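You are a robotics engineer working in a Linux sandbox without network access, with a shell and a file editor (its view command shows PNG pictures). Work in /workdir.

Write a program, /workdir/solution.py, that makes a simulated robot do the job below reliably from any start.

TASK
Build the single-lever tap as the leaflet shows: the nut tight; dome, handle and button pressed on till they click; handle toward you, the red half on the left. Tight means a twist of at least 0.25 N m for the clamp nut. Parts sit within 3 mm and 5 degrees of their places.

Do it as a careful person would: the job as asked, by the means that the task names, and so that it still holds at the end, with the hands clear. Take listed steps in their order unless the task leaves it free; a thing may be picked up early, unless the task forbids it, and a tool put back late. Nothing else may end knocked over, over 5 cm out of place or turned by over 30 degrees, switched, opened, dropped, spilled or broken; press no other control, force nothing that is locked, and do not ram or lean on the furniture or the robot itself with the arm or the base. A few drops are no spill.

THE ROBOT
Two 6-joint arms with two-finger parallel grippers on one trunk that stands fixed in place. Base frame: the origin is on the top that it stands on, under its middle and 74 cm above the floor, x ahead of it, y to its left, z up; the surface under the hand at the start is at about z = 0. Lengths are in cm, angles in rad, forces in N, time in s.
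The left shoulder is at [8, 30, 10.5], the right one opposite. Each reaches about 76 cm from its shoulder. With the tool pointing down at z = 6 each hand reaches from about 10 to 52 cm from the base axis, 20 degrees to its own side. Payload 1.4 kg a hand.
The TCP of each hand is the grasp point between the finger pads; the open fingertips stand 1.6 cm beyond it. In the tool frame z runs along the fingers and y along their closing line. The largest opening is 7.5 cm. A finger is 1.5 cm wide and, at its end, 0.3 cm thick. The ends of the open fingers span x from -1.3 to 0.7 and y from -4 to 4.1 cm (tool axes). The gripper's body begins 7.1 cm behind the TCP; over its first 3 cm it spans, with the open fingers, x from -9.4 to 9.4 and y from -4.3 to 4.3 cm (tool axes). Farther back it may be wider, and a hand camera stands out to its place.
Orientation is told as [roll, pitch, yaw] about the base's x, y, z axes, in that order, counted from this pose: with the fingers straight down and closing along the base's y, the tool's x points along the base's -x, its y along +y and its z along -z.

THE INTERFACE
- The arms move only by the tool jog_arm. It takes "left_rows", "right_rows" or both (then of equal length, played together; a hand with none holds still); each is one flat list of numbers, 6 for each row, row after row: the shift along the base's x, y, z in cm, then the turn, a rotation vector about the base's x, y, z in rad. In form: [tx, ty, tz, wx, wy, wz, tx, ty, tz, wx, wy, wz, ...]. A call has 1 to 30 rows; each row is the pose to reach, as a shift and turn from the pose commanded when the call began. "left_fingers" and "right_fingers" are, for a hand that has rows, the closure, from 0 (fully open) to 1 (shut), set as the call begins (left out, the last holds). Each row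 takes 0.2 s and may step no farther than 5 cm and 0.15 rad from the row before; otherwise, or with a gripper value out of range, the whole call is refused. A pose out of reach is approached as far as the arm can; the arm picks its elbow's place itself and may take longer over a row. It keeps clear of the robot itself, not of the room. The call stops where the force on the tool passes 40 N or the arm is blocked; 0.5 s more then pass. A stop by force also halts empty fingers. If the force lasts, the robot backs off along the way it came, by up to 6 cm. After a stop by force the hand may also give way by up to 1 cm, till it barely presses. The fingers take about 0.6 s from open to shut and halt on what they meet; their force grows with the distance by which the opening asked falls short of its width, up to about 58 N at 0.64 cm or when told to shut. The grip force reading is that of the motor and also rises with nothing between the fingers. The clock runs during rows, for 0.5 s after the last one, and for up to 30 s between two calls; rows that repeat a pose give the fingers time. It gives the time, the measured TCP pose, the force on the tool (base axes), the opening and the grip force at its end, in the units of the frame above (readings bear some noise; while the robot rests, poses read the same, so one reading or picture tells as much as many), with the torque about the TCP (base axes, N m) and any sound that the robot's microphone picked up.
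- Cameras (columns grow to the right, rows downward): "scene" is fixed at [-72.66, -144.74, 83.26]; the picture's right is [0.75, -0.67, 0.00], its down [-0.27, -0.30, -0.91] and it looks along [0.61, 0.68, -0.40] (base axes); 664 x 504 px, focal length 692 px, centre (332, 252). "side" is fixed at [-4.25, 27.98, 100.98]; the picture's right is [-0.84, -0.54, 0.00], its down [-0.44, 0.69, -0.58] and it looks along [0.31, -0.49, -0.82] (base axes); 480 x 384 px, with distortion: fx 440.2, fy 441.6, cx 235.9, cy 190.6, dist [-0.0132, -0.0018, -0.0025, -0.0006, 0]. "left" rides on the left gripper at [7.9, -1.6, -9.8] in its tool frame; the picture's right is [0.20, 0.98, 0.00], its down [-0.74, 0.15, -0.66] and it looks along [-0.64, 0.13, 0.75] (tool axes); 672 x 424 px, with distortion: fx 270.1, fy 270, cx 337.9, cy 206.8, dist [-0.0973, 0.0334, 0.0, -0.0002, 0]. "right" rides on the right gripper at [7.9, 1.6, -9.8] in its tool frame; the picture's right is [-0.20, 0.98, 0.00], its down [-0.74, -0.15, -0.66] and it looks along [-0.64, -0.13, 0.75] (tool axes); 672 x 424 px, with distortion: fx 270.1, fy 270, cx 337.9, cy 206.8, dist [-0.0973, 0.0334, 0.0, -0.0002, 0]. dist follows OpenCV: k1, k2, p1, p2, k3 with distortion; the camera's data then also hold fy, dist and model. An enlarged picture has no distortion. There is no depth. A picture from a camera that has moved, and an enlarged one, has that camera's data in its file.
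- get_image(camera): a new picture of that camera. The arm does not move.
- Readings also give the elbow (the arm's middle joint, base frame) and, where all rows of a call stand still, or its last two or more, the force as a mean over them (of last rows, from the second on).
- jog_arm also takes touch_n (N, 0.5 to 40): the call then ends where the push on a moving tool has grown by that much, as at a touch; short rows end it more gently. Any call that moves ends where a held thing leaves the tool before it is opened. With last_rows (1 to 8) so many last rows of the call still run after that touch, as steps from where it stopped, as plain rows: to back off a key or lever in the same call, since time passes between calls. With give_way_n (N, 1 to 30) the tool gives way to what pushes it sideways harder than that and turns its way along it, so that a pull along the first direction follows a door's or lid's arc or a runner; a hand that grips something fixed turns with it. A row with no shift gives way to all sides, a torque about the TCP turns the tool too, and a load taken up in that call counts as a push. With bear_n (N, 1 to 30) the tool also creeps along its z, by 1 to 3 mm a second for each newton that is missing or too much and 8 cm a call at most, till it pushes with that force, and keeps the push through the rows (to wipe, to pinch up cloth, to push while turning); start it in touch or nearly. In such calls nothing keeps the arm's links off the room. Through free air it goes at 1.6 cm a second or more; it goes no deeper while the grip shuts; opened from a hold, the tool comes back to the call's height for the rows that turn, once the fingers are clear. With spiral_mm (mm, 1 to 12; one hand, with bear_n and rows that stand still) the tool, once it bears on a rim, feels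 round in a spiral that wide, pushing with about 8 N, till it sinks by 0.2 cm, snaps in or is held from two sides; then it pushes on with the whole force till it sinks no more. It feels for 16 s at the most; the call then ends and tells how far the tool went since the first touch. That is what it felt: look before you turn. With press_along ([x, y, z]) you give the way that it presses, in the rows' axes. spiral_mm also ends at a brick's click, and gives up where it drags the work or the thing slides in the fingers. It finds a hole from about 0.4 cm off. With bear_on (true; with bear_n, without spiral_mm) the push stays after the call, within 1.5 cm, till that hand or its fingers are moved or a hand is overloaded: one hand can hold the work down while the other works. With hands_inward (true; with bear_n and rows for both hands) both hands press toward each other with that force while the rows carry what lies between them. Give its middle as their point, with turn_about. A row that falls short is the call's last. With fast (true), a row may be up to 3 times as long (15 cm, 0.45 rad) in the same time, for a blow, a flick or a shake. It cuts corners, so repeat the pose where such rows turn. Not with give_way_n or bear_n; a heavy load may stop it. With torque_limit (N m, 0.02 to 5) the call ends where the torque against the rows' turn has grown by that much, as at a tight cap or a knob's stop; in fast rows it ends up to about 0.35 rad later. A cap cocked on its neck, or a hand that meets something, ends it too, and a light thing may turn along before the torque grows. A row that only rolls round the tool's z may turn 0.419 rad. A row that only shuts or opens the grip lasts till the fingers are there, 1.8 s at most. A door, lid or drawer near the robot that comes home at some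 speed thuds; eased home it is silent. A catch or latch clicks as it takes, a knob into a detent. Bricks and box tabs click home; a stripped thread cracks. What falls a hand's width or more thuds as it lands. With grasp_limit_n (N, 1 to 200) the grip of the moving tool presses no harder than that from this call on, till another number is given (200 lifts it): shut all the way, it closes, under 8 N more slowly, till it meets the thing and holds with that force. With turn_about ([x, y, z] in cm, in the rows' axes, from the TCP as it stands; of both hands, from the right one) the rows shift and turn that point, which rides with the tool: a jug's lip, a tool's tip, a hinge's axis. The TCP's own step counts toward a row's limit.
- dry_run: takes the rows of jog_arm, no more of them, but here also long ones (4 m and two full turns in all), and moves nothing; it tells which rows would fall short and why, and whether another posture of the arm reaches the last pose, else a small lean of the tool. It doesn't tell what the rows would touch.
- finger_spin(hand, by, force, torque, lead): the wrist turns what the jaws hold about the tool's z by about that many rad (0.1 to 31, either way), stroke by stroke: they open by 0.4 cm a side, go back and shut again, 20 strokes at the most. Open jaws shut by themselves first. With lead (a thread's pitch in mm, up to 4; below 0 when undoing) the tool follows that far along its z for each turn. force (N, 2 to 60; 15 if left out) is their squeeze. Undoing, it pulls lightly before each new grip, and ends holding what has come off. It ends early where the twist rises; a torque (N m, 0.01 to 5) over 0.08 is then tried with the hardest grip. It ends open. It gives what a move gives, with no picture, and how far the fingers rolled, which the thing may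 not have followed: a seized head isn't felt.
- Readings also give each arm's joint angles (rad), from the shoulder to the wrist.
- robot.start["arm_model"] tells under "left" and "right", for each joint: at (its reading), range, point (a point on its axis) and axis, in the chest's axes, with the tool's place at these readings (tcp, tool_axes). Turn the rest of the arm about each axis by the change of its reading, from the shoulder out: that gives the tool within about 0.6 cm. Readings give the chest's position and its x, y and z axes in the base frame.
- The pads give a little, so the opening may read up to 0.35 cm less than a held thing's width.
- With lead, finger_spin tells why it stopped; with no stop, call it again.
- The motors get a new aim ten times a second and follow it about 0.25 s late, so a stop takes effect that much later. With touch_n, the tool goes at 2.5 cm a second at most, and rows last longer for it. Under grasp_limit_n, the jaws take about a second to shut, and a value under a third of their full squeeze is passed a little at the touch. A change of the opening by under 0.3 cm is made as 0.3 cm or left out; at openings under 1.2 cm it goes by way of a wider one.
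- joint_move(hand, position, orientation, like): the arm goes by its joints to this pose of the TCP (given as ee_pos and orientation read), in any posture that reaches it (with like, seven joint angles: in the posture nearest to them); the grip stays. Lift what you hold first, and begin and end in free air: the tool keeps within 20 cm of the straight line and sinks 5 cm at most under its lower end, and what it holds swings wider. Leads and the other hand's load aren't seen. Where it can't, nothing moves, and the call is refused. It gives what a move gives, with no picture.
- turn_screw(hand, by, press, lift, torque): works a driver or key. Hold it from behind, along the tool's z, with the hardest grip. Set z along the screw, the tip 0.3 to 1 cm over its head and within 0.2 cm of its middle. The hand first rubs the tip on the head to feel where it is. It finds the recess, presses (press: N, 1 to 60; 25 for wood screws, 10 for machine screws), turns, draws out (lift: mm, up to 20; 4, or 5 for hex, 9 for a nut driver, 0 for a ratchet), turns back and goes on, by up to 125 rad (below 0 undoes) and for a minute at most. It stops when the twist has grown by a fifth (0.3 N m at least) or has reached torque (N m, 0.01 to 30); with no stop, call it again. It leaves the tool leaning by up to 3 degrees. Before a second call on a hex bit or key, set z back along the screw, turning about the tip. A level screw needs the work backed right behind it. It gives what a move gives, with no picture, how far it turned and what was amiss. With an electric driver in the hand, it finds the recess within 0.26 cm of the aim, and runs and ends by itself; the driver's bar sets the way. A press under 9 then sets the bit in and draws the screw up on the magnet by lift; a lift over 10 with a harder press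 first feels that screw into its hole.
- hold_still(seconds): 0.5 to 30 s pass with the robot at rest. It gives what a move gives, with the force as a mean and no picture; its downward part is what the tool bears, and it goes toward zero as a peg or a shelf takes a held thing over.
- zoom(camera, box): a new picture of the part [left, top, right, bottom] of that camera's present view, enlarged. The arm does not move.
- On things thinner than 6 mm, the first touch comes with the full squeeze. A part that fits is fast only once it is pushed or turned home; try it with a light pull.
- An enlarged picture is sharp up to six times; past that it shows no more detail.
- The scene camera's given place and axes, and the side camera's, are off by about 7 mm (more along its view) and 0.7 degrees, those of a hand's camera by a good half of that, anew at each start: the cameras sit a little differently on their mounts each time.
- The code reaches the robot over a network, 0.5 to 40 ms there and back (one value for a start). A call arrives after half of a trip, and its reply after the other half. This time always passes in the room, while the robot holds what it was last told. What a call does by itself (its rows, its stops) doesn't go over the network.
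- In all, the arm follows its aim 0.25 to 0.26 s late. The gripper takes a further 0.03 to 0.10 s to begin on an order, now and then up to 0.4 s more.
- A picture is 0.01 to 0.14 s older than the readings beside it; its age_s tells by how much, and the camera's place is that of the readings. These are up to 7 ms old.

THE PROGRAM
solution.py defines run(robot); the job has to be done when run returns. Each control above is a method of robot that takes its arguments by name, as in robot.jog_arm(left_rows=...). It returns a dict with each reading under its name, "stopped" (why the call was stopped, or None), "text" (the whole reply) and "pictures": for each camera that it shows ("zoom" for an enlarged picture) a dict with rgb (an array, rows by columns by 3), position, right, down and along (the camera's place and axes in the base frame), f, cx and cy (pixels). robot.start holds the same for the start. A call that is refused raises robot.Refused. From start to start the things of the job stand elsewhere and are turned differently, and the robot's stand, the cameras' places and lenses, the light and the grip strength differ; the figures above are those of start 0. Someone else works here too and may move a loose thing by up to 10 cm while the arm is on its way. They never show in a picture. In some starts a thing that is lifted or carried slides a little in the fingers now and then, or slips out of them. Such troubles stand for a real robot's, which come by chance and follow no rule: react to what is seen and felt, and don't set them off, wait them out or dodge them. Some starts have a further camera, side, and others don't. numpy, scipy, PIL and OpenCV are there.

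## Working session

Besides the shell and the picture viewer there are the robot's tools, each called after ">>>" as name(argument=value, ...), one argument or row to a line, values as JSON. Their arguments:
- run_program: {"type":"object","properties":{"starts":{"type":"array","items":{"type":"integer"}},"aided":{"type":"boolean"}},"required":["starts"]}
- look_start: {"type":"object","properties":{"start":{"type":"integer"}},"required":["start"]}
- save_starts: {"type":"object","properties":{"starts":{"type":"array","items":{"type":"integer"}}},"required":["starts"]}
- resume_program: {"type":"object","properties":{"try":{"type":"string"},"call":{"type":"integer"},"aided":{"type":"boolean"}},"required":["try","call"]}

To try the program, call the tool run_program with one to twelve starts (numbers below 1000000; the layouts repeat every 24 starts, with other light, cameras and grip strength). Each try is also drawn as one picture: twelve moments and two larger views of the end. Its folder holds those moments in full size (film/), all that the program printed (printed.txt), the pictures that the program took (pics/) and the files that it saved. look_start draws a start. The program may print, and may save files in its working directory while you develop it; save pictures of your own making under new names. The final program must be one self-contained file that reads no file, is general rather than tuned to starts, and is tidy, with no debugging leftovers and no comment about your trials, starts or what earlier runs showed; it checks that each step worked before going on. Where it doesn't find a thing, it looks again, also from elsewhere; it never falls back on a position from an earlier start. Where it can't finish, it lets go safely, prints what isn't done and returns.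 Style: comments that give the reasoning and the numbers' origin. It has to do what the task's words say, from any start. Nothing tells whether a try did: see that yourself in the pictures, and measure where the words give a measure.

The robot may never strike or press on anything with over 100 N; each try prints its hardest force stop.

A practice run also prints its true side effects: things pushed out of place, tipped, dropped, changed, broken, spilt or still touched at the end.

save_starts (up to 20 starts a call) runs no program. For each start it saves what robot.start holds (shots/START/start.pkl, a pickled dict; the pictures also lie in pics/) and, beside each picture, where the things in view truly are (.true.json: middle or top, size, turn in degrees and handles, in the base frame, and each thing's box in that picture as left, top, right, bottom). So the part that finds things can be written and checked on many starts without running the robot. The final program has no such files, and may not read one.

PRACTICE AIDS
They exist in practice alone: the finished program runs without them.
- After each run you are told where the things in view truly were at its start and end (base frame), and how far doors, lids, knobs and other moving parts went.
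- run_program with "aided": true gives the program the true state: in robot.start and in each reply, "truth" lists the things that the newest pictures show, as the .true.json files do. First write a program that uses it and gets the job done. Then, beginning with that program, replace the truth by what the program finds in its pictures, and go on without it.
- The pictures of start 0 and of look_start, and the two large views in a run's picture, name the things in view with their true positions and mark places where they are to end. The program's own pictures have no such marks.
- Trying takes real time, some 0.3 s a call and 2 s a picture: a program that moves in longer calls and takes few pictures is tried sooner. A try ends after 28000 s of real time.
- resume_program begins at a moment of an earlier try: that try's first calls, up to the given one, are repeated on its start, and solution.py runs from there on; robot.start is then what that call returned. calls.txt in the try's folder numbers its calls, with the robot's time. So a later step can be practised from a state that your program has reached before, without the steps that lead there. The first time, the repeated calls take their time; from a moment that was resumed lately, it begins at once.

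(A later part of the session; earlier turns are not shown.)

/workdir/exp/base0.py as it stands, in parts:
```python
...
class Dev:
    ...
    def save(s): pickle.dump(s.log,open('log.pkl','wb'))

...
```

```bash
cd /workdir; cat src/j_survey.py src/z_run.py
```

```text
# ------------------------------------------------------------- looking around
# Large things first: once they are explained, their pieces can't pass for small ones.
STAGES = [("tap",), ("peg board", "ribbed board"), ("spout",), ("glide ring",),
          ("base ring", "nut", "dome", "handle", "cartridge", "button")]


def freedom_of(kind, shift=1.5):
    """How far a thing may be from its guessed rest; the spout may lie on other things."""
    if kind == "spout":
        return spread((shift, shift, 0.6), 0.08, 0.12)
    return spread((shift, shift, 0.03), 0.004, 0.15)


def rated(sight, kind, fit, share=0.75):
    """Gives a fit its quality: mainly from its edges, less for wrong colours or if less than `share` of it shows."""
    # Wood before wood and chrome that mirrors the table leave some edges faint even in a right fit.
    edges = fit.score / {"ribbed board": 0.85, "dome": 0.92, "spout": 0.92}.get(kind, 1) * min(fit.count / 40, 1)
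    fit.kind, fit.colour = kind, sight.agreement(kind, fit.T)
    colours = ramp(fit.colour, 0.35, 0.5) * (0.8 + 0.2 * ramp(fit.colour, 0.5, 0.8))
    # A small part's outline can also be laid onto the edges of a known thing, such as a ring's on the tube.
    colours *= ramp(sight.unexplained(kind, fit.T), 0.02, 0.1)
    fit.quality = edges * min(fit.share / share, 1) * colours - 0.004 * fit.surprise
    if norm(fit.T[:3, 3] - sight.view.eye) > 65:
        # From so far a tube or a rib is a few pixels, and a nearer look may overrule this one.
        fit.quality = min(fit.quality, Thing.SURE - 0.03)
    return fit


def variants(kind, T, freedom):
    """Poses near T from which a fit would not get to each other by itself."""
    if kind == "tap":
        return [T @ flat_pose(0, 0, 0, a) for a in np.arange(12) * math.pi / 12]
    if kind == "spout":
        # The tube is striped by what it mirrors, so its turn is tried in steps of 0.5 cm at the nose.
        slopes = np.arange(-2, 3) * 0.05 if freedom[3, 3] > 0.05 ** 2 else [0]
        return [nudged(T, np.r_[0, 0, 0, slope * unit(np.cross(UP, T[:3, 0])) + turn * UP])
                for slope in slopes for turn in np.arange(-4, 5) * 0.03]
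    if kind == "handle":
        # The lever's upper and lower edges lie 0.7 cm apart, and one can pass for the other.
        return [nudged(T, np.r_[0, 0, 0, turn * UP]) for turn in np.arange(-4, 5) * 0.04]
    return [T]


def offers(cell, arm, sight, kind, rests, bar):
    """The two best fits of a kind in a whole picture that pass the bar, or three where two are to be found."""
    fits = [rated(sight, kind, refine([sight.view], shape_of(kind, 24), T, cell.doubt(arm, T, freedom_of(kind)),
                                      (10, 7, 5, 3, 2)))
            for rest in range(rests) for T in sight.candidates(kind, rest, 3)]
    fits = [fit for fit in fits if fit.quality * ramp(fit.colour, 0.1, 0.7) > min(bar, 0.3 if kind == "tap" else 1)]
    return sorted(fits, key=lambda fit: -fit.quality * fit.colour)[:2 + (kind == "glide ring")]


def colour_match(view, maps, shape, T):
    """The sum of the evidence (-1 to 1) at the shown points of a shape's painted faces, and their number."""
    P, face = shape.surface_points(shape.radius / 22)
    A = inv(view.T) @ T
    C, material = apply(A, P), shape.material[face]
    shown = shape.facing(inv(A)[:3, 3])[face] & np.isin(material, (BRASS, WOOD, BLUE, RED, YELLOW))
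    shown &= view.inside(view.pixels(C))
    shown[shown] = ~view.hidden(C[shown], [(shape, A), *view.blockers])
    u, v = np.round(view.pixels(C[shown])).astype(int).T
    # The cartridge's rib is small and all that tells its turn, so it counts threefold.
    return sum((2 * maps[m][v, u] - 1)[material[shown] == m].sum() * (3 if m == YELLOW else 1)
               for m in set(material[shown])), len(u)


def examine(cell, arm, kind, T, others, freedom):
    """Fits a thing in an enlarged picture. Colours tell how the cartridge and the button are turned.

    The cartridge's stem is square, so with its rib hidden a `rival` turn may fit as well as the one at T.
    """
    shape = shape_of(kind)
    view = arm.look(apply(T, shape.middle), shape.radius + 1.5)
    view.blockers += [(other, inv(view.T) @ B) for other, B in others]
    doubt = cell.doubt(arm, T, freedom)
    fit = search(view, shape, variants(kind, T, freedom), doubt, keep=3)
    if fit.score < 0.55:
        # Seen at a slant, a thing that lies a little nearer or farther has another outline.
        away = unit((T[:3, 3] - view.eye) * (1, 1, 0))
        fit = fit.or_better(search(view, shape, [shifted(T, d * away) for d in (-2, -1, 1, 2)], doubt))
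        T = T if kind == "spout" else fit.prior
    fits = [fit]
    if kind in ("cartridge", "button"):
        maps, turns = colour_maps(view), [flat_pose(0, 0, 0, a) for a in np.arange(36) * math.pi / 18]
        match = np.array([total - count for total, count in
                          (colour_match(view, maps, shape_of(kind, 24), fit.T @ turn) for turn in turns)])
        likely = [turns[k] for k in np.argsort(-match)[:16] if match[k] >= match.max() - 12]
        fits = [refine([view], shape, fit.T @ turn, cell.doubt(arm, T @ turn, freedom), (10, 7, 5, 3, 2),
                       prior=T @ turn) for turn in likely]
    fit = max(fits, key=lambda f: f.score - 0.08 * (norm(gap(f.T, T)[3:]) > 0.6))
    fit.rival = any(f.score > fit.score - 0.08 and norm(gap(f.T, fit.T)[3:]) > 0.6 for f in fits)
    fit.view = view
    return fit


def blur(cell, arm, T):
    """By how many cm the arm's errors may misplace a thing at T beside the tap: twice their deviation."""
    return 2 * math.sqrt(cell.doubt(arm, T, 0, cell.tap_found).diagonal()[:3].max())


def read_leaflet(cell, arm, sight):
    """The leaflet stands behind the tap and faces whoever works here: that gives the tap's front.
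    The wall is behind the leaflet, and the tap's board is clamped square to it."""
    leaflet, view, shape = cell.leaflet, sight.view, shape_of("leaflet", 24)
    if not leaflet.sure or blur(cell, arm, leaflet.T) < leaflet.blur - 0.3:
        planes = [cell.tap @ flat_pose(0, 0, 0, side + turn) @ pose(p=(-back, 0, 0))
                  for side in (0, math.pi)[:2 - leaflet.sure] for turn in np.arange(-4, 5) * 0.05
                  for back in np.arange(8, 44, 1.5)]
        match = match_print(view, planes)
        standing, freedom = at_rest("leaflet", match.T), freedom_of("leaflet", 3)
        fit = refine([view], shape, match.T, cell.doubt(arm, standing, freedom), (8, 6, 4, 3, 2), prior=standing)
        # The print alone matches by 0.5 to 0.9, anything else by less than 0.45 and without the edges.
        if match.score + 0.2 * fit.score > 0.58 + 0.2 * leaflet.sure:
            leaflet.T = at_rest("leaflet", cell.learn(arm, view, fit, freedom) if fit.score > 0.7 else fit.T)
            leaflet.quality, leaflet.blur = 1.0, blur(cell, arm, leaflet.T) + 2 * (1 - fit.score)
            cell.calibration.x[-1] += math.pi * (cell.tap[:3, 0] @ leaflet.T[:3, 0] < 0)
            # Its stand is 19.3 cm deep; cable ducts stand out from the wall some 3 cm farther.
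            rear = apply(inv(cell.tap) @ leaflet.T, [(-19.3, -21, 0), (-19.3, 21, 0)])[:, 0].min()
            cell.walls = [cuboid((rear - 100, -200, -10), (rear + 3, 200, 200), cell.tap)]
    if leaflet.sure:
        sight.explain(shape, leaflet.T)


def check_known(cell, arm, sight):
    """Explains the things that are where they were; one whose place is bare counts as lost."""
    view = sight.view
    if cell.tap_found:
        shape, others = cell.tap_shapes()
        fit = search(view, shape, [cell.tap], cell.doubt(arm, cell.tap, CLAMPED, True), others)
        total, count = colour_match(view, colour_maps(view), shape, fit.T)
        if fit.score > 0.6 and fit.count > 80 and fit.surprise < 30 and total > 0.3 * count > 25:
            cell.learn(arm, view, fit, CLAMPED, True)
        for body in [(shape, cell.tap), *others]:
            sight.explain(*body)
        read_leaflet(cell, arm, sight)
    for thing in sorted(cell.loose(cell.leaflet), key=lambda t: -shape_of(t.kind, 24).radius):
        shape = shape_of(thing.kind, 24)
        middle = apply(inv(view.T) @ thing.T, shape.middle)
        if not thing.sure or not view.inside(view.pixels(middle), -view.f * shape.radius / max(middle[2], 5)):
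            continue
        doubt = cell.doubt(arm, thing.T, freedom_of(thing.kind, max(thing.blur, 0.6)))
        # A corner is enough to tell how near a known board is to its neighbours.
        enough = 0.75 if thing.kind in PARTS else 0.15
        fit = rated(sight, thing.kind, search(view, shape, [thing.T], doubt, keep=1), enough)
        now = blur(cell, arm, thing.T)
        if fit.quality > 0.5:
            sight.explain(shape, fit.T)
            if fit.quality > Thing.SURE and now < thing.blur + 0.2 and norm(middle) < 25 + 4 * shape.radius:
                thing.T, thing.blur = at_rest(thing.kind, fit.T), now
        elif norm(middle) < 45 and now < 2 and sight.agreement(thing.kind, thing.T) < 0.3:
            thing.quality = 0.0
        else:
            sight.explain(shape, thing.T)


def scan(cell, arm, bar=0.42):
    """Takes a picture where the arm stands, and places all that it shows of the missing things.

    Whatever passes the `bar` in the whole picture is examined in an enlarged one.
    """
    sight = Sight(arm.look())
    check_known(cell, arm, sight)
    for stage in STAGES:
        missing = [thing for thing in cell.things if not thing.sure and thing.kind in stage]
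        rests = {thing.kind: (UNLIKE if cell.disturbed else USUAL)[thing.kind] for thing in missing}
        if stage == ("tap",) and not cell.tap_found:
            rests = {"tap": 1}
        before, others = sight.view.T, sight.explained()
        fits = [rated(sight, kind, examine(cell, arm, kind, at_rest(kind, offer.T), others, freedom_of(kind)))
                for kind in rests for offer in offers(cell, arm, sight, kind, rests[kind], bar)]
        # A part that hasn't been dropped most likely lies as it was laid out.
        dropped = {thing.kind for thing in missing if thing.tumbled}
        for fit in fits:
            fit.likely = fit.kind in dropped or rest_of(fit.kind, fit.T) < USUAL[fit.kind]
        for fit in sorted(fits, key=lambda fit: -fit.quality - 0.1 * fit.likely):
            T = sight.view.T @ inv(before) @ fit.T
            same = [t for t in cell.loose() if t.kind == fit.kind and norm(gap(t.T, T)[:3]) < 3.5]
            thing = min((t for t in same or missing if t in missing and t.kind == fit.kind),
                        key=lambda t: t.quality, default=None)
            sure = fit.quality >= Thing.SURE
            if thing is None:
                wanted = fit.kind == "tap" and sure and not cell.tap_found
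            else:
                # A doubtful find counts only if the thing would lie so, and no close look has spoken against it.
                refuted = any(norm(T[:3, 3] - place) < 4 for place in thing.refuted)
                wanted = sure or fit.quality >= Thing.FOUND and fit.likely and not refuted
            if not wanted or sight.agreement(fit.kind, T) < 0.8 * fit.colour:
                continue
            if sure and sight.view.T is before and stage in STAGES[:2]:
                T = cell.learn(arm, fit.view, fit, freedom_of(fit.kind))
                sight.view.T = fit.view.T
            if thing is None:
                cell.calibration.set_tap(arm, T)
                cell.tap_found = True
            else:
                missing.remove(thing)
                if fit.quality > thing.quality:
                    thing.T, thing.quality, thing.blur = at_rest(fit.kind, T), fit.quality, blur(cell, arm, T)
            sight.explain(shape_of(fit.kind, 24), T)
            if thing is None:
                read_leaflet(cell, arm, sight)
    return sight.view


def stance(arm, heading, out, height, lean):
    q = arm.kin.inverse(tool_pose((arm.kin.base[0] + out, arm.kin.base[1], height), 0, lean))[0]
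    return np.r_[heading, q[1:]]


def outlooks(cell, arm, centre):
    """Postures to look from. Till the wall is known the arm stays drawn in and turns only inward."""
    headings = np.arange(-2.1 if cell.walls else 0, 2.5, 0.3)
    qs = [stance(arm, h, *s) for h in headings for s in ((17, 21.5, 0.33), (16, 16.8, 0.05))]
    if cell.walls:
        # With the wrist rolled, the camera also sees the table close round the arm's own foot.
        qs += [q + roll * np.eye(6)[5] for q in qs[1::4] for roll in (-1.6, 1.6)]
        bearing = math.atan2(*(centre[:2] - arm.kin.base)[::-1])
        for turn, back in itertools.product((-1.2, -0.6, 0, 0.6, 1.2), (0, 10, 20)):
            place = flat_pose(*centre[:2], 20, bearing + turn) @ pose(p=(-back, 0, 0))
            q, margin = arm.reach(tool_pose(place[:3, 3], bearing + turn, 0.1))
            qs += [q] * int(margin > 0.05)
    qs = np.array(qs)
    return qs[room(arm, qs, hand_balls(0), cell.space(arm)) > 2.5]


def shown_by(arm, q, spots, space):
    """How well the camera shows each spot from a posture, 0 to 1.

    The shut fingers hide a wedge, and what stands in the space hides what lies behind it.
    """
    camera = arm.true_pose(q) @ arm.mount
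    C = apply(inv(camera), spots)
    x, y = (C[:, :2] / np.maximum(C[:, 2:], 1)).T
    shown = (np.abs(x) < 1.1) & (np.abs(y) < 0.66) & (np.abs(x) > 0.08 + 0.6 * (y + 0.05)) | (
        (np.abs(x) < 0.5) & (y > -0.66) & (y < -0.25))
    sight_lines = spots[shown, None] + unit(camera[:3, 3] - spots[shown])[:, None] * np.arange(3, 19, 3)[:, None]
    shown[shown] = space.distance(sight_lines).min(1) > 1
    return shown * ramp(np.linalg.norm(C, axis=1), 85, 30)


def survey(cell, wanted, tries):
    """Looks from wherever most of the unseen table shows, till the wanted things are found."""
    spots = np.stack(np.meshgrid(np.arange(-18, 90, 4.0), np.arange(-90, 91, 4.0), [1.0]), -1).reshape(-1, 3)
    unseen, used = np.ones(len(spots)), []
    for count in range(tries):
        # What lies partly under something else never scores well, so the bars sink as the search goes on.
        missing = [thing for thing in wanted if thing.quality < max(0.64 - 0.02 * max(count - 2, 0), Thing.FOUND)]
        if cell.tap_found and not missing:
            break
        gone = [thing.T[:3, 3] for thing in missing if thing.T is not None]
        # The parts lie round the tap; a moved or dropped one lies near where it was.
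        centre, reach = (gone[0], 12) if gone else (cell.tap[:3, 3], 28) if cell.tap_found else ((35, 0, 0), 50)
        worth = unseen / (1 + (np.linalg.norm(spots - centre, axis=1) / (reach + 3 * count)) ** 4)
        worth *= Space(cell.walls).distance(spots) > 0 if cell.walls else 1
        space = cell.space(but=missing[0] if gone else None)
        choices = [((worth * shown_by(arm, q, spots, space)).sum() / (1 + 0.2 * norm(q - arm.read_angles())), arm, q)
                   for arm in cell.arms if arm.held is None for q in outlooks(cell, arm, centre)
                   if not any(arm is a and norm(q - p) < 0.1 for a, p in used)]
        if not choices:
            break
        _, arm, q = max(choices, key=lambda choice: choice[0])
        used.append((arm, q))
        try:
            travel(arm, q, opening=0)
        except Setback:
            continue
        cell.disturbed |= count >= 8
        view = scan(cell, arm, max(0.42 - 0.03 * count, 0.24))
        C = apply(inv(view.T), spots)
        C[:, 2] = np.maximum(C[:, 2], 1)
        unseen *= 1 - 0.8 * shown_by(arm, q, spots, space) * ~view.hidden(C, view.blockers)


def wake_up(cell):
    """Draws both hands up and in without turning the arms, which is safe whatever stands about."""
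    for arm in cell.arms:
        if arm.fit_mount(cell.robot.start["pictures"][arm.name]) < 0.6:
            arm.fit_mount(cell.call("get_image", camera=arm.name)["pictures"][arm.name])
        up = arm.kin.inverse(shifted(arm.read_pose(), (-1.5, 0, 4)))[0]
        arm.run(path_through(arm, [arm.aim, up, tucked(arm, up[0])], 3.2)[0], opening=0)
    for arm in cell.arms:
        scan(cell, arm)
def build(cell):
    """Does the job; gives what isn't done."""
    wake_up(cell)
    survey(cell, cell.things, 12)
    if not cell.tap_found or not cell.leaflet.sure:
        return ["the tap's body or the leaflet, which tells its front, wasn't found; nothing is built"]
    cell.disturbed = True
    spout = cell.step_for("spout")
    for number, step in enumerate(cell.steps):
        if step.kind == "handle":
            # Later the lever is in the way of a hand that swivels the spout.
            persist(cell, spout, straighten)
        if not persist(cell, step, advance):
            return [f"the {later.kind} isn't fitted" for later in cell.steps[number:]]
    persist(cell, spout, straighten)
    # What has clicked is fast, and isn't forced round.
    return [f"the {step.kind} sits askew" for step in cell.steps
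            if step.part.keyed and abs(yaw_of(cell.stack[step.thing])) > math.radians(5)]


def withdraw(cell):
    """Puts down whatever is still held, and takes both hands away from the work."""
    for _ in range(3):
        try:
            recover(cell)
            for arm in cell.arms:
                park(arm)
            return
        except Setback as setback:
            print(f"withdrawing: {setback}")


def run(robot):
    cell = Cell(robot)
    try:
        undone = build(cell)
    except Setback as setback:
        undone = [f"the work couldn't begin: {setback}"]
    withdraw(cell)
    print("Not done: " + "; ".join(undone) + "." if undone else "The tap is built.")
```

```bash
cd /workdir; cat src/g_cell.py
```

```text
# ------------------------------------------------------------- the workplace
CLAMPED = spread(0.005, 0.0005)


class Thing:
    """Something on the table. T is its pose when last seen, `quality` how well that is borne out, and
    `blur` by how many cm it may be off; `rival` is set where another turn would look the same.
    It has `tumbled` if it fell or was let go tipped. `refuted` lists where a close look didn't find it,
    and `failures` the plans to take it that came to nothing.
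    """
    # Right fits in enlarged pictures score about 0.7 to 0.95, wrong ones up to 0.6.
    FOUND, SURE = 0.5, 0.68

    def __init__(self, kind):
        self.kind, self.T, self.quality, self.blur = kind, None, 0.0, math.inf
        self.rival, self.tumbled, self.refuted, self.failures = False, False, [], []

    @property
    def found(self):
        return self.quality >= self.FOUND

    @property
    def sure(self):
        return self.quality >= self.SURE


class Cell:
    """The robot and what it knows of its surroundings."""

    def __init__(self, robot):
        self.robot, self.readings = robot, robot.start
        self.calibration = Calibration()
        self.arms = [Arm(self, name) for name in ("left", "right")]
        self.things = [Thing(kind) for kind in [*SOLIDS, "glide ring"] if kind != "tap"]
        self.leaflet = next(thing for thing in self.things if thing.kind == "leaflet")
        # Till the work begins, things lie as they were laid out; later they may have fallen over.
        self.tap_found, self.disturbed = False, False
        self.walls, self.clicks, self.chance = [], 0, np.random.default_rng(0)
        self.steps = [Step(*row) for row in STEPS]
        self.stack = {}  # the parts that are on the tap, with their poses in its axes

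    def call(self, name, **arguments):
        try:
            reply = getattr(self.robot, name)(**arguments)
        except self.robot.Refused as refusal:
            raise Setback(f"{name} was refused: {refusal}") from None
        if "left_ee_pos" in reply:
            self.readings = reply
        heard = [line for line in reply["text"].splitlines() if line.startswith("heard")]
        self.clicks += any("snap" in line or "click" in line for line in heard)
        return reply

    @property
    def tap(self):
        return self.calibration.tap_pose()

    def other(self, arm):
        return self.arms[arm is self.arms[0]]

    def step_for(self, kind):
        return next(step for step in self.steps if step.kind == kind)

    def pose_of(self, thing):
        return self.tap @ self.stack[thing] if thing in self.stack else thing.T

    def loose(self, but=None):
        taken = [but, *(arm.held for arm in self.arms), *self.stack]
        return [thing for thing in self.things if thing.T is not None and thing not in taken]

    def standing(self, but=None):
        """(kind, pose) of all that stands on the table."""
        fitted = [(thing.kind, self.tap @ T) for thing, T in self.stack.items() if thing is not but]
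        return [("tap", self.tap)] * self.tap_found + fitted + [(thing.kind, thing.T) for thing in self.loose(but)]

    def space(self, arm=None, but=None, other_at=None):
        """What an arm must keep clear of, the other arm included: where it is, or at the angles `other_at`."""
        solids = [s for kind, T in self.standing(but) for s in solids_at(kind, T)] + self.walls
        # Each arm stands on a plate.
        solids += [cuboid((-4.5, -10.5, 0), (4.5, 10.5, 2.2), flat_pose(*a.kin.base)) for a in self.arms]
        rods = list(MAST)
        if arm:
            other = self.other(arm)
            q = other.read_angles() if other_at is None else other_at
            rods += arm_rods(other, q)
            solids += [cuboid((-10.5, -7.5, -10), (2.5, 7.5, 2.6), other.true_pose(q)), capsule(*plate_zone(other.kin))]
        return Space(solids + [capsule(a, b, r + 1.5) for a, b, r in rods])

    def tap_shapes(self, but=None):
        """The tap as far as it is built: one shape for all that is round its axis or fixed, and the
        (shape, pose) of tube, stem and lever, which may swivel and so tell nothing of its place."""
        parts = [(pieces_of(thing.kind, 48), T) for thing, T in self.stack.items() if thing is not but]
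        return (Shape(*pieces_of("tap", 48), *(moved(pieces[0], T) for pieces, T in parts)),
                [(Shape(*pieces[1:]), self.tap @ T) for pieces, T in parts if pieces[1:]])

    # ---- measuring with a hand's camera
    def doubt(self, arm, T, freedom, on_tap=False):
        """Covariance of where a thing at T may seem to be: the arm's errors and its own freedom."""
        J = self.calibration.sensitivity(arm, T, on_tap)
        return J @ self.calibration.P @ J.T + freedom

    def learn(self, arm, view, fit, freedom, on_tap=False):
        """Corrects the calibration by the fit of a standing thing; gives its pose in the new frame."""
        in_camera, tap = inv(view.T) @ fit.T, self.tap
        J = self.calibration.sensitivity(arm, fit.prior, on_tap)
        self.calibration.update(J, J @ self.calibration.P @ J.T + freedom, gap(fit.T, fit.prior), fit.covariance)
        # Loose things were placed by pictures that held the tap too, so they keep their places beside it.
        for thing in self.loose():
            thing.T = self.tap @ inv(tap) @ thing.T
        view.T = arm.true_pose() @ arm.mount
        return view.T @ in_camera

    def measure_tap(self, arm, view, but=None):
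        shape, others = self.tap_shapes(but)
        others += [(shape_of(arm.held.kind), arm.held_pose)] if arm.held else []
        others += [(shape_of(but.kind), self.tap @ self.stack[but])] if but else []
        fit = search(view, shape, [self.tap], self.doubt(arm, self.tap, CLAMPED, True), others)
        if fit.score > 0.5 and fit.count >= 40 and fit.surprise < 40:
            self.learn(arm, view, fit, CLAMPED, True)

    def measure_held(self, arm, view, others=()):
        """Fits the held part, which the (shape, pose) `others` may partly hide; tells whether it shows.

        Between the pads it can shift, turn about their closing line, and roll about its axis or its
        tube. If it no longer fits well where it was, it is looked for five times as far, and then swung
        round. Each fit starts from how the part was gripped, or lay after its last slide, so that the
        small errors of the fits can't add up.
        """
        tool, kind = arm.true_pose(), arm.held.kind
        T = tool @ arm.as_gripped
        to_world = np.kron(np.eye(2), tool[:3, :3])
        to_world[:3, 3:] = np.cross(tool[:3, :3].T, T[:3, 3] - apply(tool, (0, 0, 1))).T
        by_tube = kind == "spout" and arm.held_width < 3
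        roll = to_world[:, 3:] @ arm.as_gripped[:3, :3] @ (TUBE_AXES[:, 0] if by_tube else UP)

        def fit_within(scale, pivots, rolls):
            in_tool = np.diag(np.array([0.15 * scale, 0.03, 0.15 * scale, 0.01, 0.035 * scale, 0.01]) ** 2)
            rolled = 0.02 + 0.01 * scale + max(rolls) / 2
            covariance = to_world @ in_tool @ to_world.T + spread(0.02, 0.003) + np.outer(roll, roll) * rolled ** 2
            poses = [nudged(T, to_world[:, 4] * a + roll * b) for a in pivots for b in rolls]
            if kind in LEVERED and arm.held_width > 3 and scale == 1:
                return search_by_hub(view, kind, T, covariance)
            return search(view, shape_of(kind), poses, covariance, others, keep=2 + scale // 2)
        fit = near = fit_within(1, [0], [0])
        if fit.score < min(0.75, arm.held_score - 0.08):
            # Only a tube or a lever shows a roll well enough to be followed far.
            rolls = np.arange(-2, 3) * 0.08 if kind in LEVERED else [0]
            fit = fit.or_better(fit_within(5, np.arange(-4, 5) * 0.09, rolls))
        if fit.score < 0.55:
            fit = fit.or_better(fit_within(5, np.arange(-15, 16) * 0.09, [0]))
        if fit.score < 0.5 or fit.count < 40:
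            return False
        ray = unit(fit.T[:3, 3] - view.eye)
        if kind.endswith("ring") and abs(ray @ fit.T[:3, 2]) < 0.12:
            # Seen edge on, with its ends behind the fingers, a ring looks the same at any distance.
            fit.T = shifted(fit.T, ray * (ray @ gap(T, fit.T)[:3]))
        arm.in_hand, arm.held_score = inv(tool) @ fit.T, fit.score
        if fit is not near or fit.surprise > 8:
            arm.as_gripped = arm.in_hand
        return True


# ------------------------------------------------------------ ways for an arm
def room(arm, q, balls, space):
    """The least gap between the arm at joint angles (..., 6) and anything else."""
    T, points = arm.chain(q)
    every = np.concatenate([carried(T, balls), link_balls(points)], -2)
    # The table's height is known better than the place of any thing, hence the 0.25 cm.
    table = (every[..., 2] - every[..., 3]).min(-1) + 0.25
    return np.minimum(np.minimum(space.clearance(every), table), own_clearance(arm.kin, q, balls))


def arm_balls(arm):
    balls = hand_balls(arm.opening)
    return balls if arm.held is None else np.concatenate([balls, part_balls(arm.held.kind, arm.in_hand)])


def tucked(arm, heading):
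    """Joint angles with the hand drawn in high over the arm's foot; the heading counts toward the other arm."""
    q = arm.kin.inverse(tool_pose((arm.kin.base[0] + 17, arm.kin.base[1], 21.5), 0, 0.35))[0]
    return np.r_[heading, q[1:]]


def path_through(arm, corners, pace):
    """Joint angles along a broken line, `pace` cm apart as measured at the tool and the wrist."""
    fine = np.concatenate([np.linspace(a, b, 12, endpoint=False) for a, b in zip(corners, corners[1:])]
                          + [[corners[-1]]])
    T, points = arm.kin.chain(fine)
    steps = np.maximum.reduce([np.linalg.norm(np.diff(T[:, :3, 3], axis=0), axis=1),
                               np.linalg.norm(np.diff(points[:, 3], axis=0), axis=1),
                               25 * np.abs(np.diff(fine, axis=0)).max(1)])
    way = np.r_[0, np.cumsum(steps + 1e-9)]
    at = way[-1] * eased(math.ceil(way[-1] / pace) + 3)
    return np.stack([np.interp(at, way, fine[:, j]) for j in range(6)], 1), way[-1]


def find_way(arm, goal):
    """Corners of a way in joint space to the angles `goal`: straight, or over raised and drawn-in postures."""
    start, space, balls = arm.read_angles(), arm.cell.space(arm), arm_balls(arm)
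    ends = room(arm, np.array([start, goal]), balls, space)

    def via(q, rise, draw):
        q = q - rise * np.eye(6)[1]
        return np.clip(q + draw * (np.r_[tucked(arm, q[0])[:5], q[5]] - q), *(arm.kin.limits + (0.06, -0.06)).T)

    def cost(corners):
        path, length = path_through(arm, corners, 2.0)
        gaps = room(arm, path, balls, space)
        if gaps.min() < min(0.6, ends.min() - 0.05):
            return math.inf
        # The soft arm trails and cuts corners by up to 2 cm, so narrower places count against a way.
        return length + 6 * (np.maximum(3.0 - gaps, 0) ** 2).sum()

    ways = [[start, goal]] + [[start, via(start, rise, draw), via(goal, rise, draw), goal]
                              for rise in (0.1, 0.22, 0.4, 0.65) for draw in (0, 0.5, 1)]
    ways += [[start, via(start, rise, 0), via(start, rise, 1), via(goal, rise, 1), via(goal, rise, 0), goal]
             for rise in (0.15, 0.4)]
    costs = [cost(way) for way in ways]
    chance = arm.cell.chance
    while min(costs) == math.inf and len(ways) < 400:
        middle = [via(q + chance.normal(0, 0.25, 6), *chance.uniform(0, (0.7, 1))) for q in (start, goal)]
        ways.append([start, *middle, goal])
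        costs.append(cost(ways[-1]))
    if min(costs) == math.inf:
        raise Setback("no free way for the arm")
    return ways[int(np.argmin(costs))]


def travel(arm, goal, opening=None):
    """Moves through free air to a true tool pose, or to joint angles."""
    goal = arm.angles(goal) if np.ndim(goal) == 2 else goal
    for _ in range(3):
        corners = [arm.aim, *find_way(arm, goal)[1:]]
        # 3.2 cm a row is 16 cm a second.
        if arm.run(path_through(arm, corners, 3.2)[0], opening) or np.abs(arm.read_angles() - goal).max() < 0.1:
            return
    raise Setback("the arm doesn't get to its place")


def parked(arm):
    """Joint angles with an arm drawn in and turned away from the middle, as far as there is room."""
    candidates = np.array([tucked(arm, a) for a in (-1.1, -0.8, -0.5, -0.2, -1.4, 0, 0.3, 0.6)])
    return candidates[np.minimum(room(arm, candidates, hand_balls(FULL_OPENING), arm.cell.space()), 4).argmax()]


def park(arm):
    goal = parked(arm)
    if np.abs(goal - arm.read_angles()).max() > 0.1:
        travel(arm, goal)
```

```bash
cd /workdir; cat src/i_find.py
```

```text
# -------------------------------------------------------------- finding things
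# What things stand on; these two are never explained away.
TABLE, BOARD = PAPER + 1, PAPER + 2


def resting(kind, R):
    """The pose with the axes R that has its lowest point on the table."""
    return pose(R, -(shape_of(kind, 24).vertices @ R[2]).min() * UP)


def rests_of(kind):
    """How a kind may lie, apart from its turn about the upright: as it is laid out, and after a fall."""
    over, side = rot([math.pi, 0, 0]), rot([0, -math.pi / 2, 0])
    if kind == "spout":
        # It sits on its peg, stands on its hub and its nose, lies on either side, or on its back.
        lying = [pose(rot([s * math.pi / 2, 0, 0]) @ rot([0, 0, -0.1 * s]), (0, 0, 2.75)) for s in (1, -1)]
        return ([pose(p=(0, 0, 1.2)), pose(rot([0, 0.35, 0]), (0, 0, 0.94)), *lying],
                [resting(kind, over @ rot([0, 0.23, 0]))])
    if kind == "glide ring":
        return [pose(p=(0, 0, 1.6))], [np.eye(4)]
    if kind == "handle":
        # The lever's end props it up, on its side or on its pin; there it may tip onto its rim.
        fallen = [rot([s * math.pi / 2, 0, 0]) @ rot([0, 0, -0.17 * s]) for s in (1, -1)]
        fallen += [over @ rot([roll, 0, 0]) @ rot([0, 0.095, 0]) for roll in (0, 0.27, -0.27)]
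    else:
        fallen = [over] * (kind in LIDS) + [side @ rot([0, 0, k * math.pi / 4]) for k in (0, 2, 6, 4, 1, 3, 5, 7)]
    return [np.eye(4)], [resting(kind, R) for R in fallen if kind in PARTS]


# These have nearly the same outline when they are upside down.
LIDS = ("nut", "dome", "button")
RESTS = {kind: sum(rests_of(kind), []) for kind in SOLIDS}
USUAL = {kind: len(rests_of(kind)[0]) for kind in SOLIDS}
# How many of the rests look different from afar; a round part's roll shows only by the button's colours.
UNLIKE = {kind: len(RESTS[kind]) for kind in SOLIDS}
UNLIKE |= {"base ring": 2, "cartridge": 2, "nut": 3, "dome": 3, "button": 6}
# The rests in which a part may be put down on the bare table.
SET_DOWN = {kind: [np.eye(4)] for kind in PARTS} | {"spout": RESTS["spout"][1:4]}
ROUND = ("base ring", "glide ring", "nut", "dome")
# Things that look the same after half a turn.
TWOFOLD = ("tap", "ribbed board")


def rest_of(kind, T):
    return int(np.argmin([norm((T - rest)[2] * (1, 1, 1, 0.2)) for rest in RESTS[kind]]))


def levelled(kind, T):
    """The pose without the height and tilt that a fit's errors gave it."""
    rest, middle = RESTS[kind][rest_of(kind, T)], shape_of(kind, 24).middle
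    level = flat_pose(0, 0, 0, yaw_of(T @ inv(rest))) @ rest
    return shifted(level, (apply(T, middle) - apply(level, middle)) * (1, 1, 0))


def at_rest(kind, T):
    """The spout may lie on other things, so its height and tilt are kept."""
    return T if kind == "spout" else levelled(kind, T)


def ramp(x, none, full):
    return np.clip((x - none) / (full - none), 0, 1)


def colour_maps(view):
    """For each material how much each pixel looks like it, 0 to 1.

    The measures are log(red/green) and log(blue/green); the limits lie between the clusters that
    the materials form in them. The teal table serves as the reference for the light's tint and strength.
    """
    # A highlight that fills all three channels has to stay white.
    red, green, blue = np.log(np.minimum(view.smooth * view.gains, 255 * view.gains.min()) + 8).transpose(2, 0, 1)
    u, v = red - green, blue - green
    teal = (u < -0.2) & (np.abs(v - 0.04) < 0.15)
    cast, level = (np.median(v[teal]) - 0.04, np.median(green[teal])) if teal.sum() > 500 else (0, 4.7)
    u, v, light = u + cast, v - cast, green - level
    yellow = -v - 1.7 * u
    maps = {TABLE: ramp(u, -0.07, -0.15) * ramp(np.abs(v - 0.04), 0.2, 0.12),
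            BLUE: ramp(v, 0.18, 0.3), RED: ramp(u + np.minimum(v, 0), 0.15, 0.3),
            BRASS: ramp(yellow, 0.06, 0.18) * ramp(v, -0.12, -0.22),
            WOOD: ramp(v, -0.07, -0.15) * ramp(u, 0, 0.05) * ramp(yellow, 0.25, 0.12)}
    coloured = np.maximum.reduce([maps[m] for m in (BLUE, RED, BRASS, WOOD)])
    maps[CHROME] = (1 - maps[TABLE]) * (1 - 0.8 * coloured)
    maps[WHITE] = (1 - maps[TABLE]) * (1 - coloured) * ramp(light, 0.1, 0.45)
    maps[YELLOW], maps[BOARD] = np.maximum(maps[BRASS], maps[WOOD]), maps[WOOD]
    return maps


def silhouette(view, bodies, grow):
    """The pixels that (shape, pose in the camera's axes) bodies cover, and `grow` more round them."""
    mask = np.zeros(view.rgb.shape[:2], np.uint8)
    for shape, A in bodies:
        corners = apply(A, shape.vertices)[shape.quads]
        for quad in np.round(view.pixels(corners[corners[..., 2].min(1) > 0.5])).astype(np.int32):
            cv2.fillConvexPoly(mask, quad, 1)
    return cv2.dilate(mask, np.ones((2 * grow + 1,) * 2)) > 0


def spread_out(points, count):
    """`count` of the points, each taken as far as may be from those before it."""
    chosen, far = [], np.full(len(points), np.inf)
    for _ in range(count):
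        chosen.append(points[far.argmax()])
        far = np.minimum(far, np.linalg.norm(points - chosen[-1], axis=1))
    return np.array(chosen)


_templates = {}


def template(kind, rest):
    """Groups (material, points): the thing's own materials, then a band of the ground round it.

    A point of the surface lies within the outline from every side, so one template serves all
    views. Of chrome only the top counts, for its sides mirror the table. A point of the band has
    two heights: the thing may hide its foot or its top, but never both.
    """
    if (kind, rest) not in _templates:
        shape, T = shape_of(kind, 24), RESTS[kind][rest]
        P, face = shape.surface_points(math.sqrt(shape.areas.sum() / 3000))
        P, material, up = apply(T, P), shape.material[face], shape.normals[face] @ T[2, :3]
        shown = (up > np.where(np.isin(material, (CHROME, WOOD)), 0.5, -0.5)) & ~np.isin(material, (BLACK, YELLOW))
        tree = cKDTree(P[:, :2])
        # Of a board, only what is clear of the things that stand on it.
        covered = np.array([P[column, 2].max() for column in tree.query_ball_point(P[:, :2], 0.35)]) > P[:, 2] + 0.3
        shown &= ~(covered & (material == WOOD))
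        # A lever, a tube or a peg is a group of its own, so that it can't be missing unnoticed.
        key = 2 * material + (face >= shape.main_faces)
        keys = np.unique(key[shown])
        groups = [(k // 2, spread_out(P[shown & (key == k)], 40 // len(keys))[:, None]) for k in keys]
        band = 0.6 + 0.06 * shape.radius
        x, y = (np.arange(P[:, k].min() - 2 * band, P[:, k].max() + 2 * band, band / 3) for k in (0, 1))
        around = np.stack(np.meshgrid(x, y), -1).reshape(-1, 2)
        around = spread_out(around[np.abs(tree.query(around)[0] - band) < band / 4], 32)
        heights = [P[column, 2] for column in tree.query_ball_point(around, 2 * band)]
        pairs = np.array([[(*p, z.min()), (*p, z.max())] for p, z in zip(around, heights)])
        groups.append((BOARD if (kind, rest) == ("glide ring", 0) else TABLE, pairs))
        _templates[kind, rest] = groups
    return _templates[kind, rest]


def borne_out(groups, evidence_at):
    """For each group of a template how well the evidence bears it out, 0 to 1; what is hidden gives 0.5."""
    means = np.array([sum(functools.reduce(np.maximum, [evidence_at(material, p) for p in pair]) for pair in points)
                      / len(points) for material, points in groups])
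    return np.maximum(0.5 + 0.5 * means, 0)


class Sight:
    """What one picture says about the table's top: evidence for each material, from -1 to 1.

    Pixels that the robot hides, or that a known thing explains, say 0.
    """
    RANGE = 85.0

    def __init__(self, view):
        self.view, maps = view, colour_maps(view)
        free = ~silhouette(view, view.blockers, 3)
        self.evidence = {m: ((2 * p - 1) * free).astype(np.float32) for m, p in maps.items()}
        # Teal things in the room are small beside the table.
        teal = cv2.morphologyEx(((maps[TABLE] > 0.5) & free).astype(np.uint8), cv2.MORPH_OPEN, np.ones((5, 5)))
        _, labels, stats, _ = cv2.connectedComponentsWithStats(teal)
        areas = np.r_[0, stats[1:, cv2.CC_STAT_AREA]]
        v, u = np.nonzero((areas > max(0.1 * areas.max(), 500))[labels][::3, ::3])
        self.table_pixels = 3 * np.stack([u, v], 1).astype(np.int32)
        # Beyond the table's outline the walls look like chrome and the floor like wood.
        over = np.zeros(free.shape, np.uint8)
        if len(u):
            cv2.fillConvexPoly(over, cv2.convexHull(self.table_pixels), 1)
        for m in (CHROME, WHITE, WOOD, RED):
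            self.evidence[m] = np.where(over, self.evidence[m], np.minimum(self.evidence[m], 0))

    def table_points(self):
        P = self.view.on_level(self.table_pixels, 0)
        return P[np.linalg.norm(P - self.view.eye, axis=1) < self.RANGE, :2]

    def explain(self, shape, T):
        """Takes a found thing out of the evidence for its own materials."""
        body, own = (shape, inv(self.view.T) @ T), set(shape.material)
        mask, pale = silhouette(self.view, [body], 2), {CHROME, WHITE}
        for m, evidence in self.evidence.items():
            if m in (TABLE, BOARD):
                evidence[mask] = np.maximum(evidence[mask], 0.3)
            elif m in own or PAPER in own or m in pale and own & pale:
                evidence[mask] = np.minimum(evidence[mask], 0)
        self.view.blockers.append(body)

    def explained(self):
        return [(shape, self.view.T @ A) for shape, A in self.view.blockers[2:]]

    def laid_on(self, kind, T):
        """The template of a thing at T, and a function that gives the evidence at its points."""
        rest = rest_of(kind, T)
        T = T @ inv(RESTS[kind][rest])

        def evidence_at(material, point):
            uv = self.view.project(apply(T, point))
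            return self.evidence[material][round(uv[1]), round(uv[0])] if self.view.inside(uv, 0) else 0.0
        return template(kind, rest), evidence_at

    def agreement(self, kind, T):
        shares = borne_out(*self.laid_on(kind, T))
        return math.sqrt(shares.mean() * shares.min())

    def unexplained(self, kind, T):
        """The share of a thing's surface that shows in its own colour, and that no known thing accounts for."""
        groups, evidence_at = self.laid_on(kind, T)
        return np.mean([evidence_at(material, p) > 0.1 for material, points in groups[:-1] for p, in points])

    def candidates(self, kind, rest, count):
        """The likeliest poses of a kind on the table."""
        view, shape, points = self.view, shape_of(kind, 24), self.table_points()
        if len(points) < 50:
            return []
        step = 0.3 if shape.radius < 2 else 0.5 if shape.radius < 8 else 0.7
        hull = cv2.convexHull(points.astype(np.float32))[:, 0]
        lo, hi = hull.min(0) - 4, hull.max(0) + 4
        nx, ny = ((hi - lo) / step).astype(int)
        pad = int(2.2 * shape.radius / step) + 8
        allowed = cv2.fillConvexPoly(np.zeros((ny, nx), np.uint8), np.round((hull - lo) / step).astype(np.int32), 1)
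        allowed = cv2.dilate(allowed, np.ones((int(8 / step),) * 2))
        K = np.array([[view.f, 0, view.centre[0]], [0, view.f, view.centre[1]], [0, 0, 1]])
        A, levels = inv(view.T), {}

        def from_above(material, cell):
            """For each place on the grid the evidence at a point that lies `cell` steps off it."""
            i, j, h = cell
            if (material, h) not in levels:
                H = K @ np.c_[A[:3, :2] * step, apply(A, np.append(lo - pad * step, h * step))]
                levels[material, h] = cv2.warpPerspective(self.evidence[material], H, (nx + 2 * pad, ny + 2 * pad),
                                                          flags=cv2.INTER_LINEAR | cv2.WARP_INVERSE_MAP)
            return levels[material, h][pad + j:pad + j + ny, pad + i:pad + i + nx]

        turns = 1 if kind in ROUND and abs(RESTS[kind][rest][2, 2]) > 0.5 else 12 if shape.radius < 5 else 48
        yaws = np.arange(turns // (1 + (kind in TWOFOLD))) * 2 * math.pi / turns
        groups = template(kind, rest)
        votes = allowed * np.array([
            borne_out([(m, np.round(points @ rot([0, 0, yaw]).T / step).astype(int).tolist()) for m, points in groups],
                      from_above).prod(0) for yaw in yaws]) ** (1 / len(groups))
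        found, apart = [], int(max(2.5, 0.25 * shape.radius) / step)
        for _ in range(count):
            k, j, i = np.unravel_index(votes.argmax(), votes.shape)
            if votes[k, j, i] < 0.55:
                break
            found.append(flat_pose(*(lo + step * np.array([i, j])), 0, yaws[k]) @ RESTS[kind][rest])
            votes[:, max(j - apart, 0):j + apart + 1, max(i - apart, 0):i + apart + 1] = 0
        return found


# Where the leaflet's title and twelve drawings darken the paper, in squares of 1.5 cm.
PRINT = np.array([[".+#".index(c) for c in row] for row in """
    .+###############+..........
    .++++++++++++++++...........
    ....+.......++.....++....++.
    ....##....++....++.....++...
    ...+##+...##...++#+...+##...
    .######.+###+..+###+..+##+..
    ..+###++++#+++++##+++.+#++..
    .......++++++++++++++...+...
    .......+.....+.....+#.....+.
    ..........+.................
    ...++.....+.....##.....##...
    ...##.....++....+#.....##...
    ...++....+++....+#.....#+...
    .......+.....+..+....++++...
    .......+.....+...#....+##+..
    ...+............+#....####..
    ..........+.....+#+...+##+..
    ...++..........#####........
    ..++#+...+++....+##+........
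    """.split()], np.float32)


def match_print(view, planes):
    """Lays a picture onto leaning planes, and slides the leaflet's print over each; gives the best Fit.

    The print may slide 30 cm sideways, and 4.5 cm up or down to make up for the camera's error of pitch.
    """
    (rows, columns), up, sideways = PRINT.shape, 3, 20
    i, j = np.mgrid[-up:rows + up, -sideways:columns + sideways]
    grid = apply(SHEET, np.stack([0 * i, 1.5 * j - 20.25, 28.95 - 1.5 * i], -1))
    uv = np.concatenate([view.project(apply(T, grid)) for T in planes]).astype(np.float32)
    # Brass, wood and grey all are darkest in blue.
    ink = -np.log(cv2.GaussianBlur(view.smooth[..., 2], (0, 0), 2) + 8)
    free = (~silhouette(view, view.blockers, 5)).astype(np.float32)
    ink, free = (cv2.remap(layer, uv, None, cv2.INTER_NEAREST) for layer in (ink - ink.mean(), free))
    # A normalised correlation over the squares that show.
    n, p, pp, k, kp, kk = (cv2.matchTemplate(free * ink ** a, PRINT ** b, cv2.TM_CCORR)
                           for a, b in ((0, 0), (0, 1), (0, 2), (1, 0), (1, 1), (2, 0)))
    match = (n * kp - k * p) / np.sqrt(np.maximum((n * pp - p * p) * (n * kk - k * k), 1))
    match *= np.sqrt(np.clip(n / (0.4 * PRINT.size), 0, 1)) * (np.arange(len(n)) % len(i) <= 2 * up)[:, None]
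    row, column = np.unravel_index(match.argmax(), match.shape)
    slid = SHEET[:3, :3] @ (0, 1.5 * (column - sideways), 1.5 * (up - row % len(i)))
    return Fit(planes[row // len(i)] @ pose(p=slid), float(match.max()))
```

```bash
cd /workdir; python - <<'E'
from PIL import Image, ImageDraw
import glob,os
d='runs/053_start7026/pics/'
fs=sorted(f for f in os.listdir(d) if f.endswith('.png') and 4<=int(f[:3])<=66)
print(len(fs))
ims=[]
for f in fs:
    im=Image.open(d+f).convert('RGB'); im.thumbnail((336,212)); ImageDraw.Draw(im).text((4,4),f,fill=(255,0,0)); ims.append(im)
W=6;H=(len(ims)+W-1)//W
m=Image.new('RGB',(336*W,212*H))
for i,im in enumerate(ims): m.paste(im,((i%W)*336,(i//W)*212))
m.save('/tmp/m2.png')
E
cat exp/short2.py; cat exp/full.py | head -80; ls runs | awk -F_start '{print $2}' | sort -n | uniq | awk '$1%24==18' | tr '\n' ' '
```

```text
40
_persist2=persist
def persist(cell,step,action):
    return _persist2(cell,step,action) if _S['p']<4 else False
def wrap_method(cls,name,after):
    f=getattr(cls,name)
    def g(self,*a,**k):
        r=f(self,*a,**k); after(r,self,*a,**k); return r
    setattr(cls,name,g)
def announced(name,text):
    f=globals()[name]
    def g(*a,**k):
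        say(name.upper(),text(*a,**k)); return f(*a,**k)
    globals()[name]=g
TRUE_NAME={v:k for k,v in KINDS.items()}
def truth(kind): show_truth(TRUE_NAME[kind])
def plan_text(p):
    return '%s %s cost %.1f %s lean %.2f open %.1f at %s target %s'%(p.thing.kind,p.arm.name,p.cost,'VIA' if p.target is None else 'final',tilt_of(-p.grasp),p.opening,p.thing.T[:2,3],'' if p.target is None else np.r_[p.target[:3,3],yaw_of(p.target)])
logged('best_plan',lambda r,*a: say('plan',plan_text(r)))
announced('grip',lambda cell,plan: plan_text(plan))
logged('grip',lambda r,cell,plan: say('gripped',r,plan.arm.opening,plan.arm.reading('grasp_force'),plan.arm.read_angles(),g6(gap(inv(plan.arm.in_hand),plan.grasp)) if r else ''))
logged('locate',lambda r,cell,arm,thing,whole: (say('located',thing.kind,'off %.2f'%r,cell.pose_of(thing)[:3,3]),truth(thing.kind)))
logged('inspect',lambda r,cell,arm,thing,*a: (say('inspected',thing.kind,r,g6(gap(cell.stack[thing],np.eye(4)))),truth(thing.kind)))
logged('examine',lambda f,cell,arm,kind,*a: 'locate' in (sys._getframe(2).f_code.co_name,sys._getframe(3).f_code.co_name) and keep(f.view,shape_of(kind),f,kind,'LOCATE'))
logged('look_in_hand',lambda r,cell,arm: truth(arm.held.kind))
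announced('put_down',lambda cell,arm: arm.held.kind)
logged('choose_place',lambda r,cell,arm: say('place',r[:3,3],'tilt %.2f yaw %.2f'%(tilt_of(r),yaw_of(r)),'tool lean %.2f'%tilt_of(-r@inv(arm.in_hand))))
announced('let_go',lambda cell,arm,on_tap=None: '%s %s'%(arm.held.kind,(arm.true_pose()@arm.in_hand)[:3,3]))
announced('swivel',lambda cell,step,yaw: '%s %.2f'%(step.kind,yaw))
logged('under_spout',lambda r,cell,thing: r and say('UNDER SPOUT',thing.kind))
announced('survey',lambda cell,wanted,tries: [t.kind for t in wanted][:2])
logged('go_to_view',lambda r,cell,arm,thing,*a: say('view',thing.kind,arm.name,arm.true_pose()[:3,3],'lean %.2f'%tilt_of(-arm.true_pose())))
wrap_method(Arm,'steady',lambda r,self,*a: say('  steady',g6(r)))
def fstate(self):
    return 'z %.2f %s F %s M %s op %.2f'%(self.height,g6(gap(self.arm.held_pose,self.goal(self.height)))[[0,1,3,4,5]],self.arm.reading('ft_force'),self.arm.reading('wrist_torque'),self.arm.opening)
wrap_method(Fitting,'see',lambda r,self,*a,**k: say('  see',fstate(self)))
wrap_method(Fitting,'play',lambda r,self,h,f=0,t=0,**k: say('  play to %.2f F %.0f turn %.2f:'%(np.ravel(h)[-1],np.ravel(f)[-1],np.ravel(t)[-1]),fstate(self)))
for _n in ('approach','slide_on','press','tighten','swivel'):
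    def _w(n):
        f=getattr(Fitting,n)
        def g(self,*a):
            say(n.upper(),self.step.kind,*a); f(self,*a); say('done',n,self.step.secured); truth(self.step.kind)
        setattr(Fitting,n,g)
    _w(_n)
_init=Setback.__init__
def _sb(self,*a): _init(self,*a); say('SETBACK',*a)
Setback.__init__=_sb
_persist=persist; _S['p']=0; _S['skip']=0
def persist(cell,step,action):
    _S['p']+=1
    if _S['p']<_S['skip']: return True
    checkpoint('p%d'%_S['p'],dict(cell=cell,p=_S['p']))
    say('CAL',cell.calibration.x[-3:],cell.calibration.x[:6]*100,cell.calibration.x[27:33]*100)
    say('=====',action.__name__,step.kind); r=_persist(cell,step,action); say('RESULT',action.__name__,step.kind,r,'whim',step.whim,'cpu %.0f'%time.process_time()); return r
_run=run
def run(robot):
    global Cell,wake_up,survey
    st=resumed(robot)
    if st:
        cell=_S['cell']=st['cell']; cell.readings=robot.start; _S['skip']=st['p']; real=survey
        cell.disturbed=True
        for s in cell.steps: s.__dict__.setdefault('whim',0.0)
        for t in cell.things:
            t.__dict__.setdefault('tumbled',False)
            if t.kind in open('/workdir/forget.txt').read().split(','): t.quality,t.tumbled,t.blur,t.T=0.0,True,5.0,flat_pose(t.T[0,3]+3,t.T[1,3]-2)
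        def first(*a):
            global survey
            survey=real
        wake_up=lambda cell: None; survey=first
        undone=build(cell); withdraw(cell); print(undone)
    else: _run(robot)
    say('END')
def snap(arm,tag,radius=16):
    cell=arm.cell; ims=[]
    for cam in ('scene','side'):
        p=cell.robot.start['pictures'].get(cam) if cam in cell.robot.start['pictures'] else None
        if p is None: continue
        C=np.array([p['right'],p['down'],p['along']])@(arm.true_pose()[:3,3]+4*UP-p['position'])
        ims.append(cell.call('zoom',camera=cam,box=zoom_box(p,C,radius))['pictures']['zoom']['rgb'])
    ims.append(cell.call('get_image',camera=arm.name)['pictures'][arm.name]['rgb'])
    _S['k']+=1; cv2.imwrite('o%03d_%03d_snap%s.jpg'%(_S['k'],_S['n'],tag),np.hstack([cv2.resize(i,(i.shape[1]*424//i.shape[0],424)) for i in ims])[...,::-1])
    say('SNAP',tag,'o%d'%_S['k'],arm.read_angles(),'F',arm.reading('ft_force'),'M',arm.reading('wrist_torque'))
wrap_method(Arm,'steady',lambda r,self,T,*a: r[2]>.45 and self.held is None and self.true_pose()[2,3]<4 and snap(self,'blocked'))

18 42 66 1026 3018 4026 4050 4074 4098 4122 4146 5010 5034 5058 5082 5106 5130 7026 
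```

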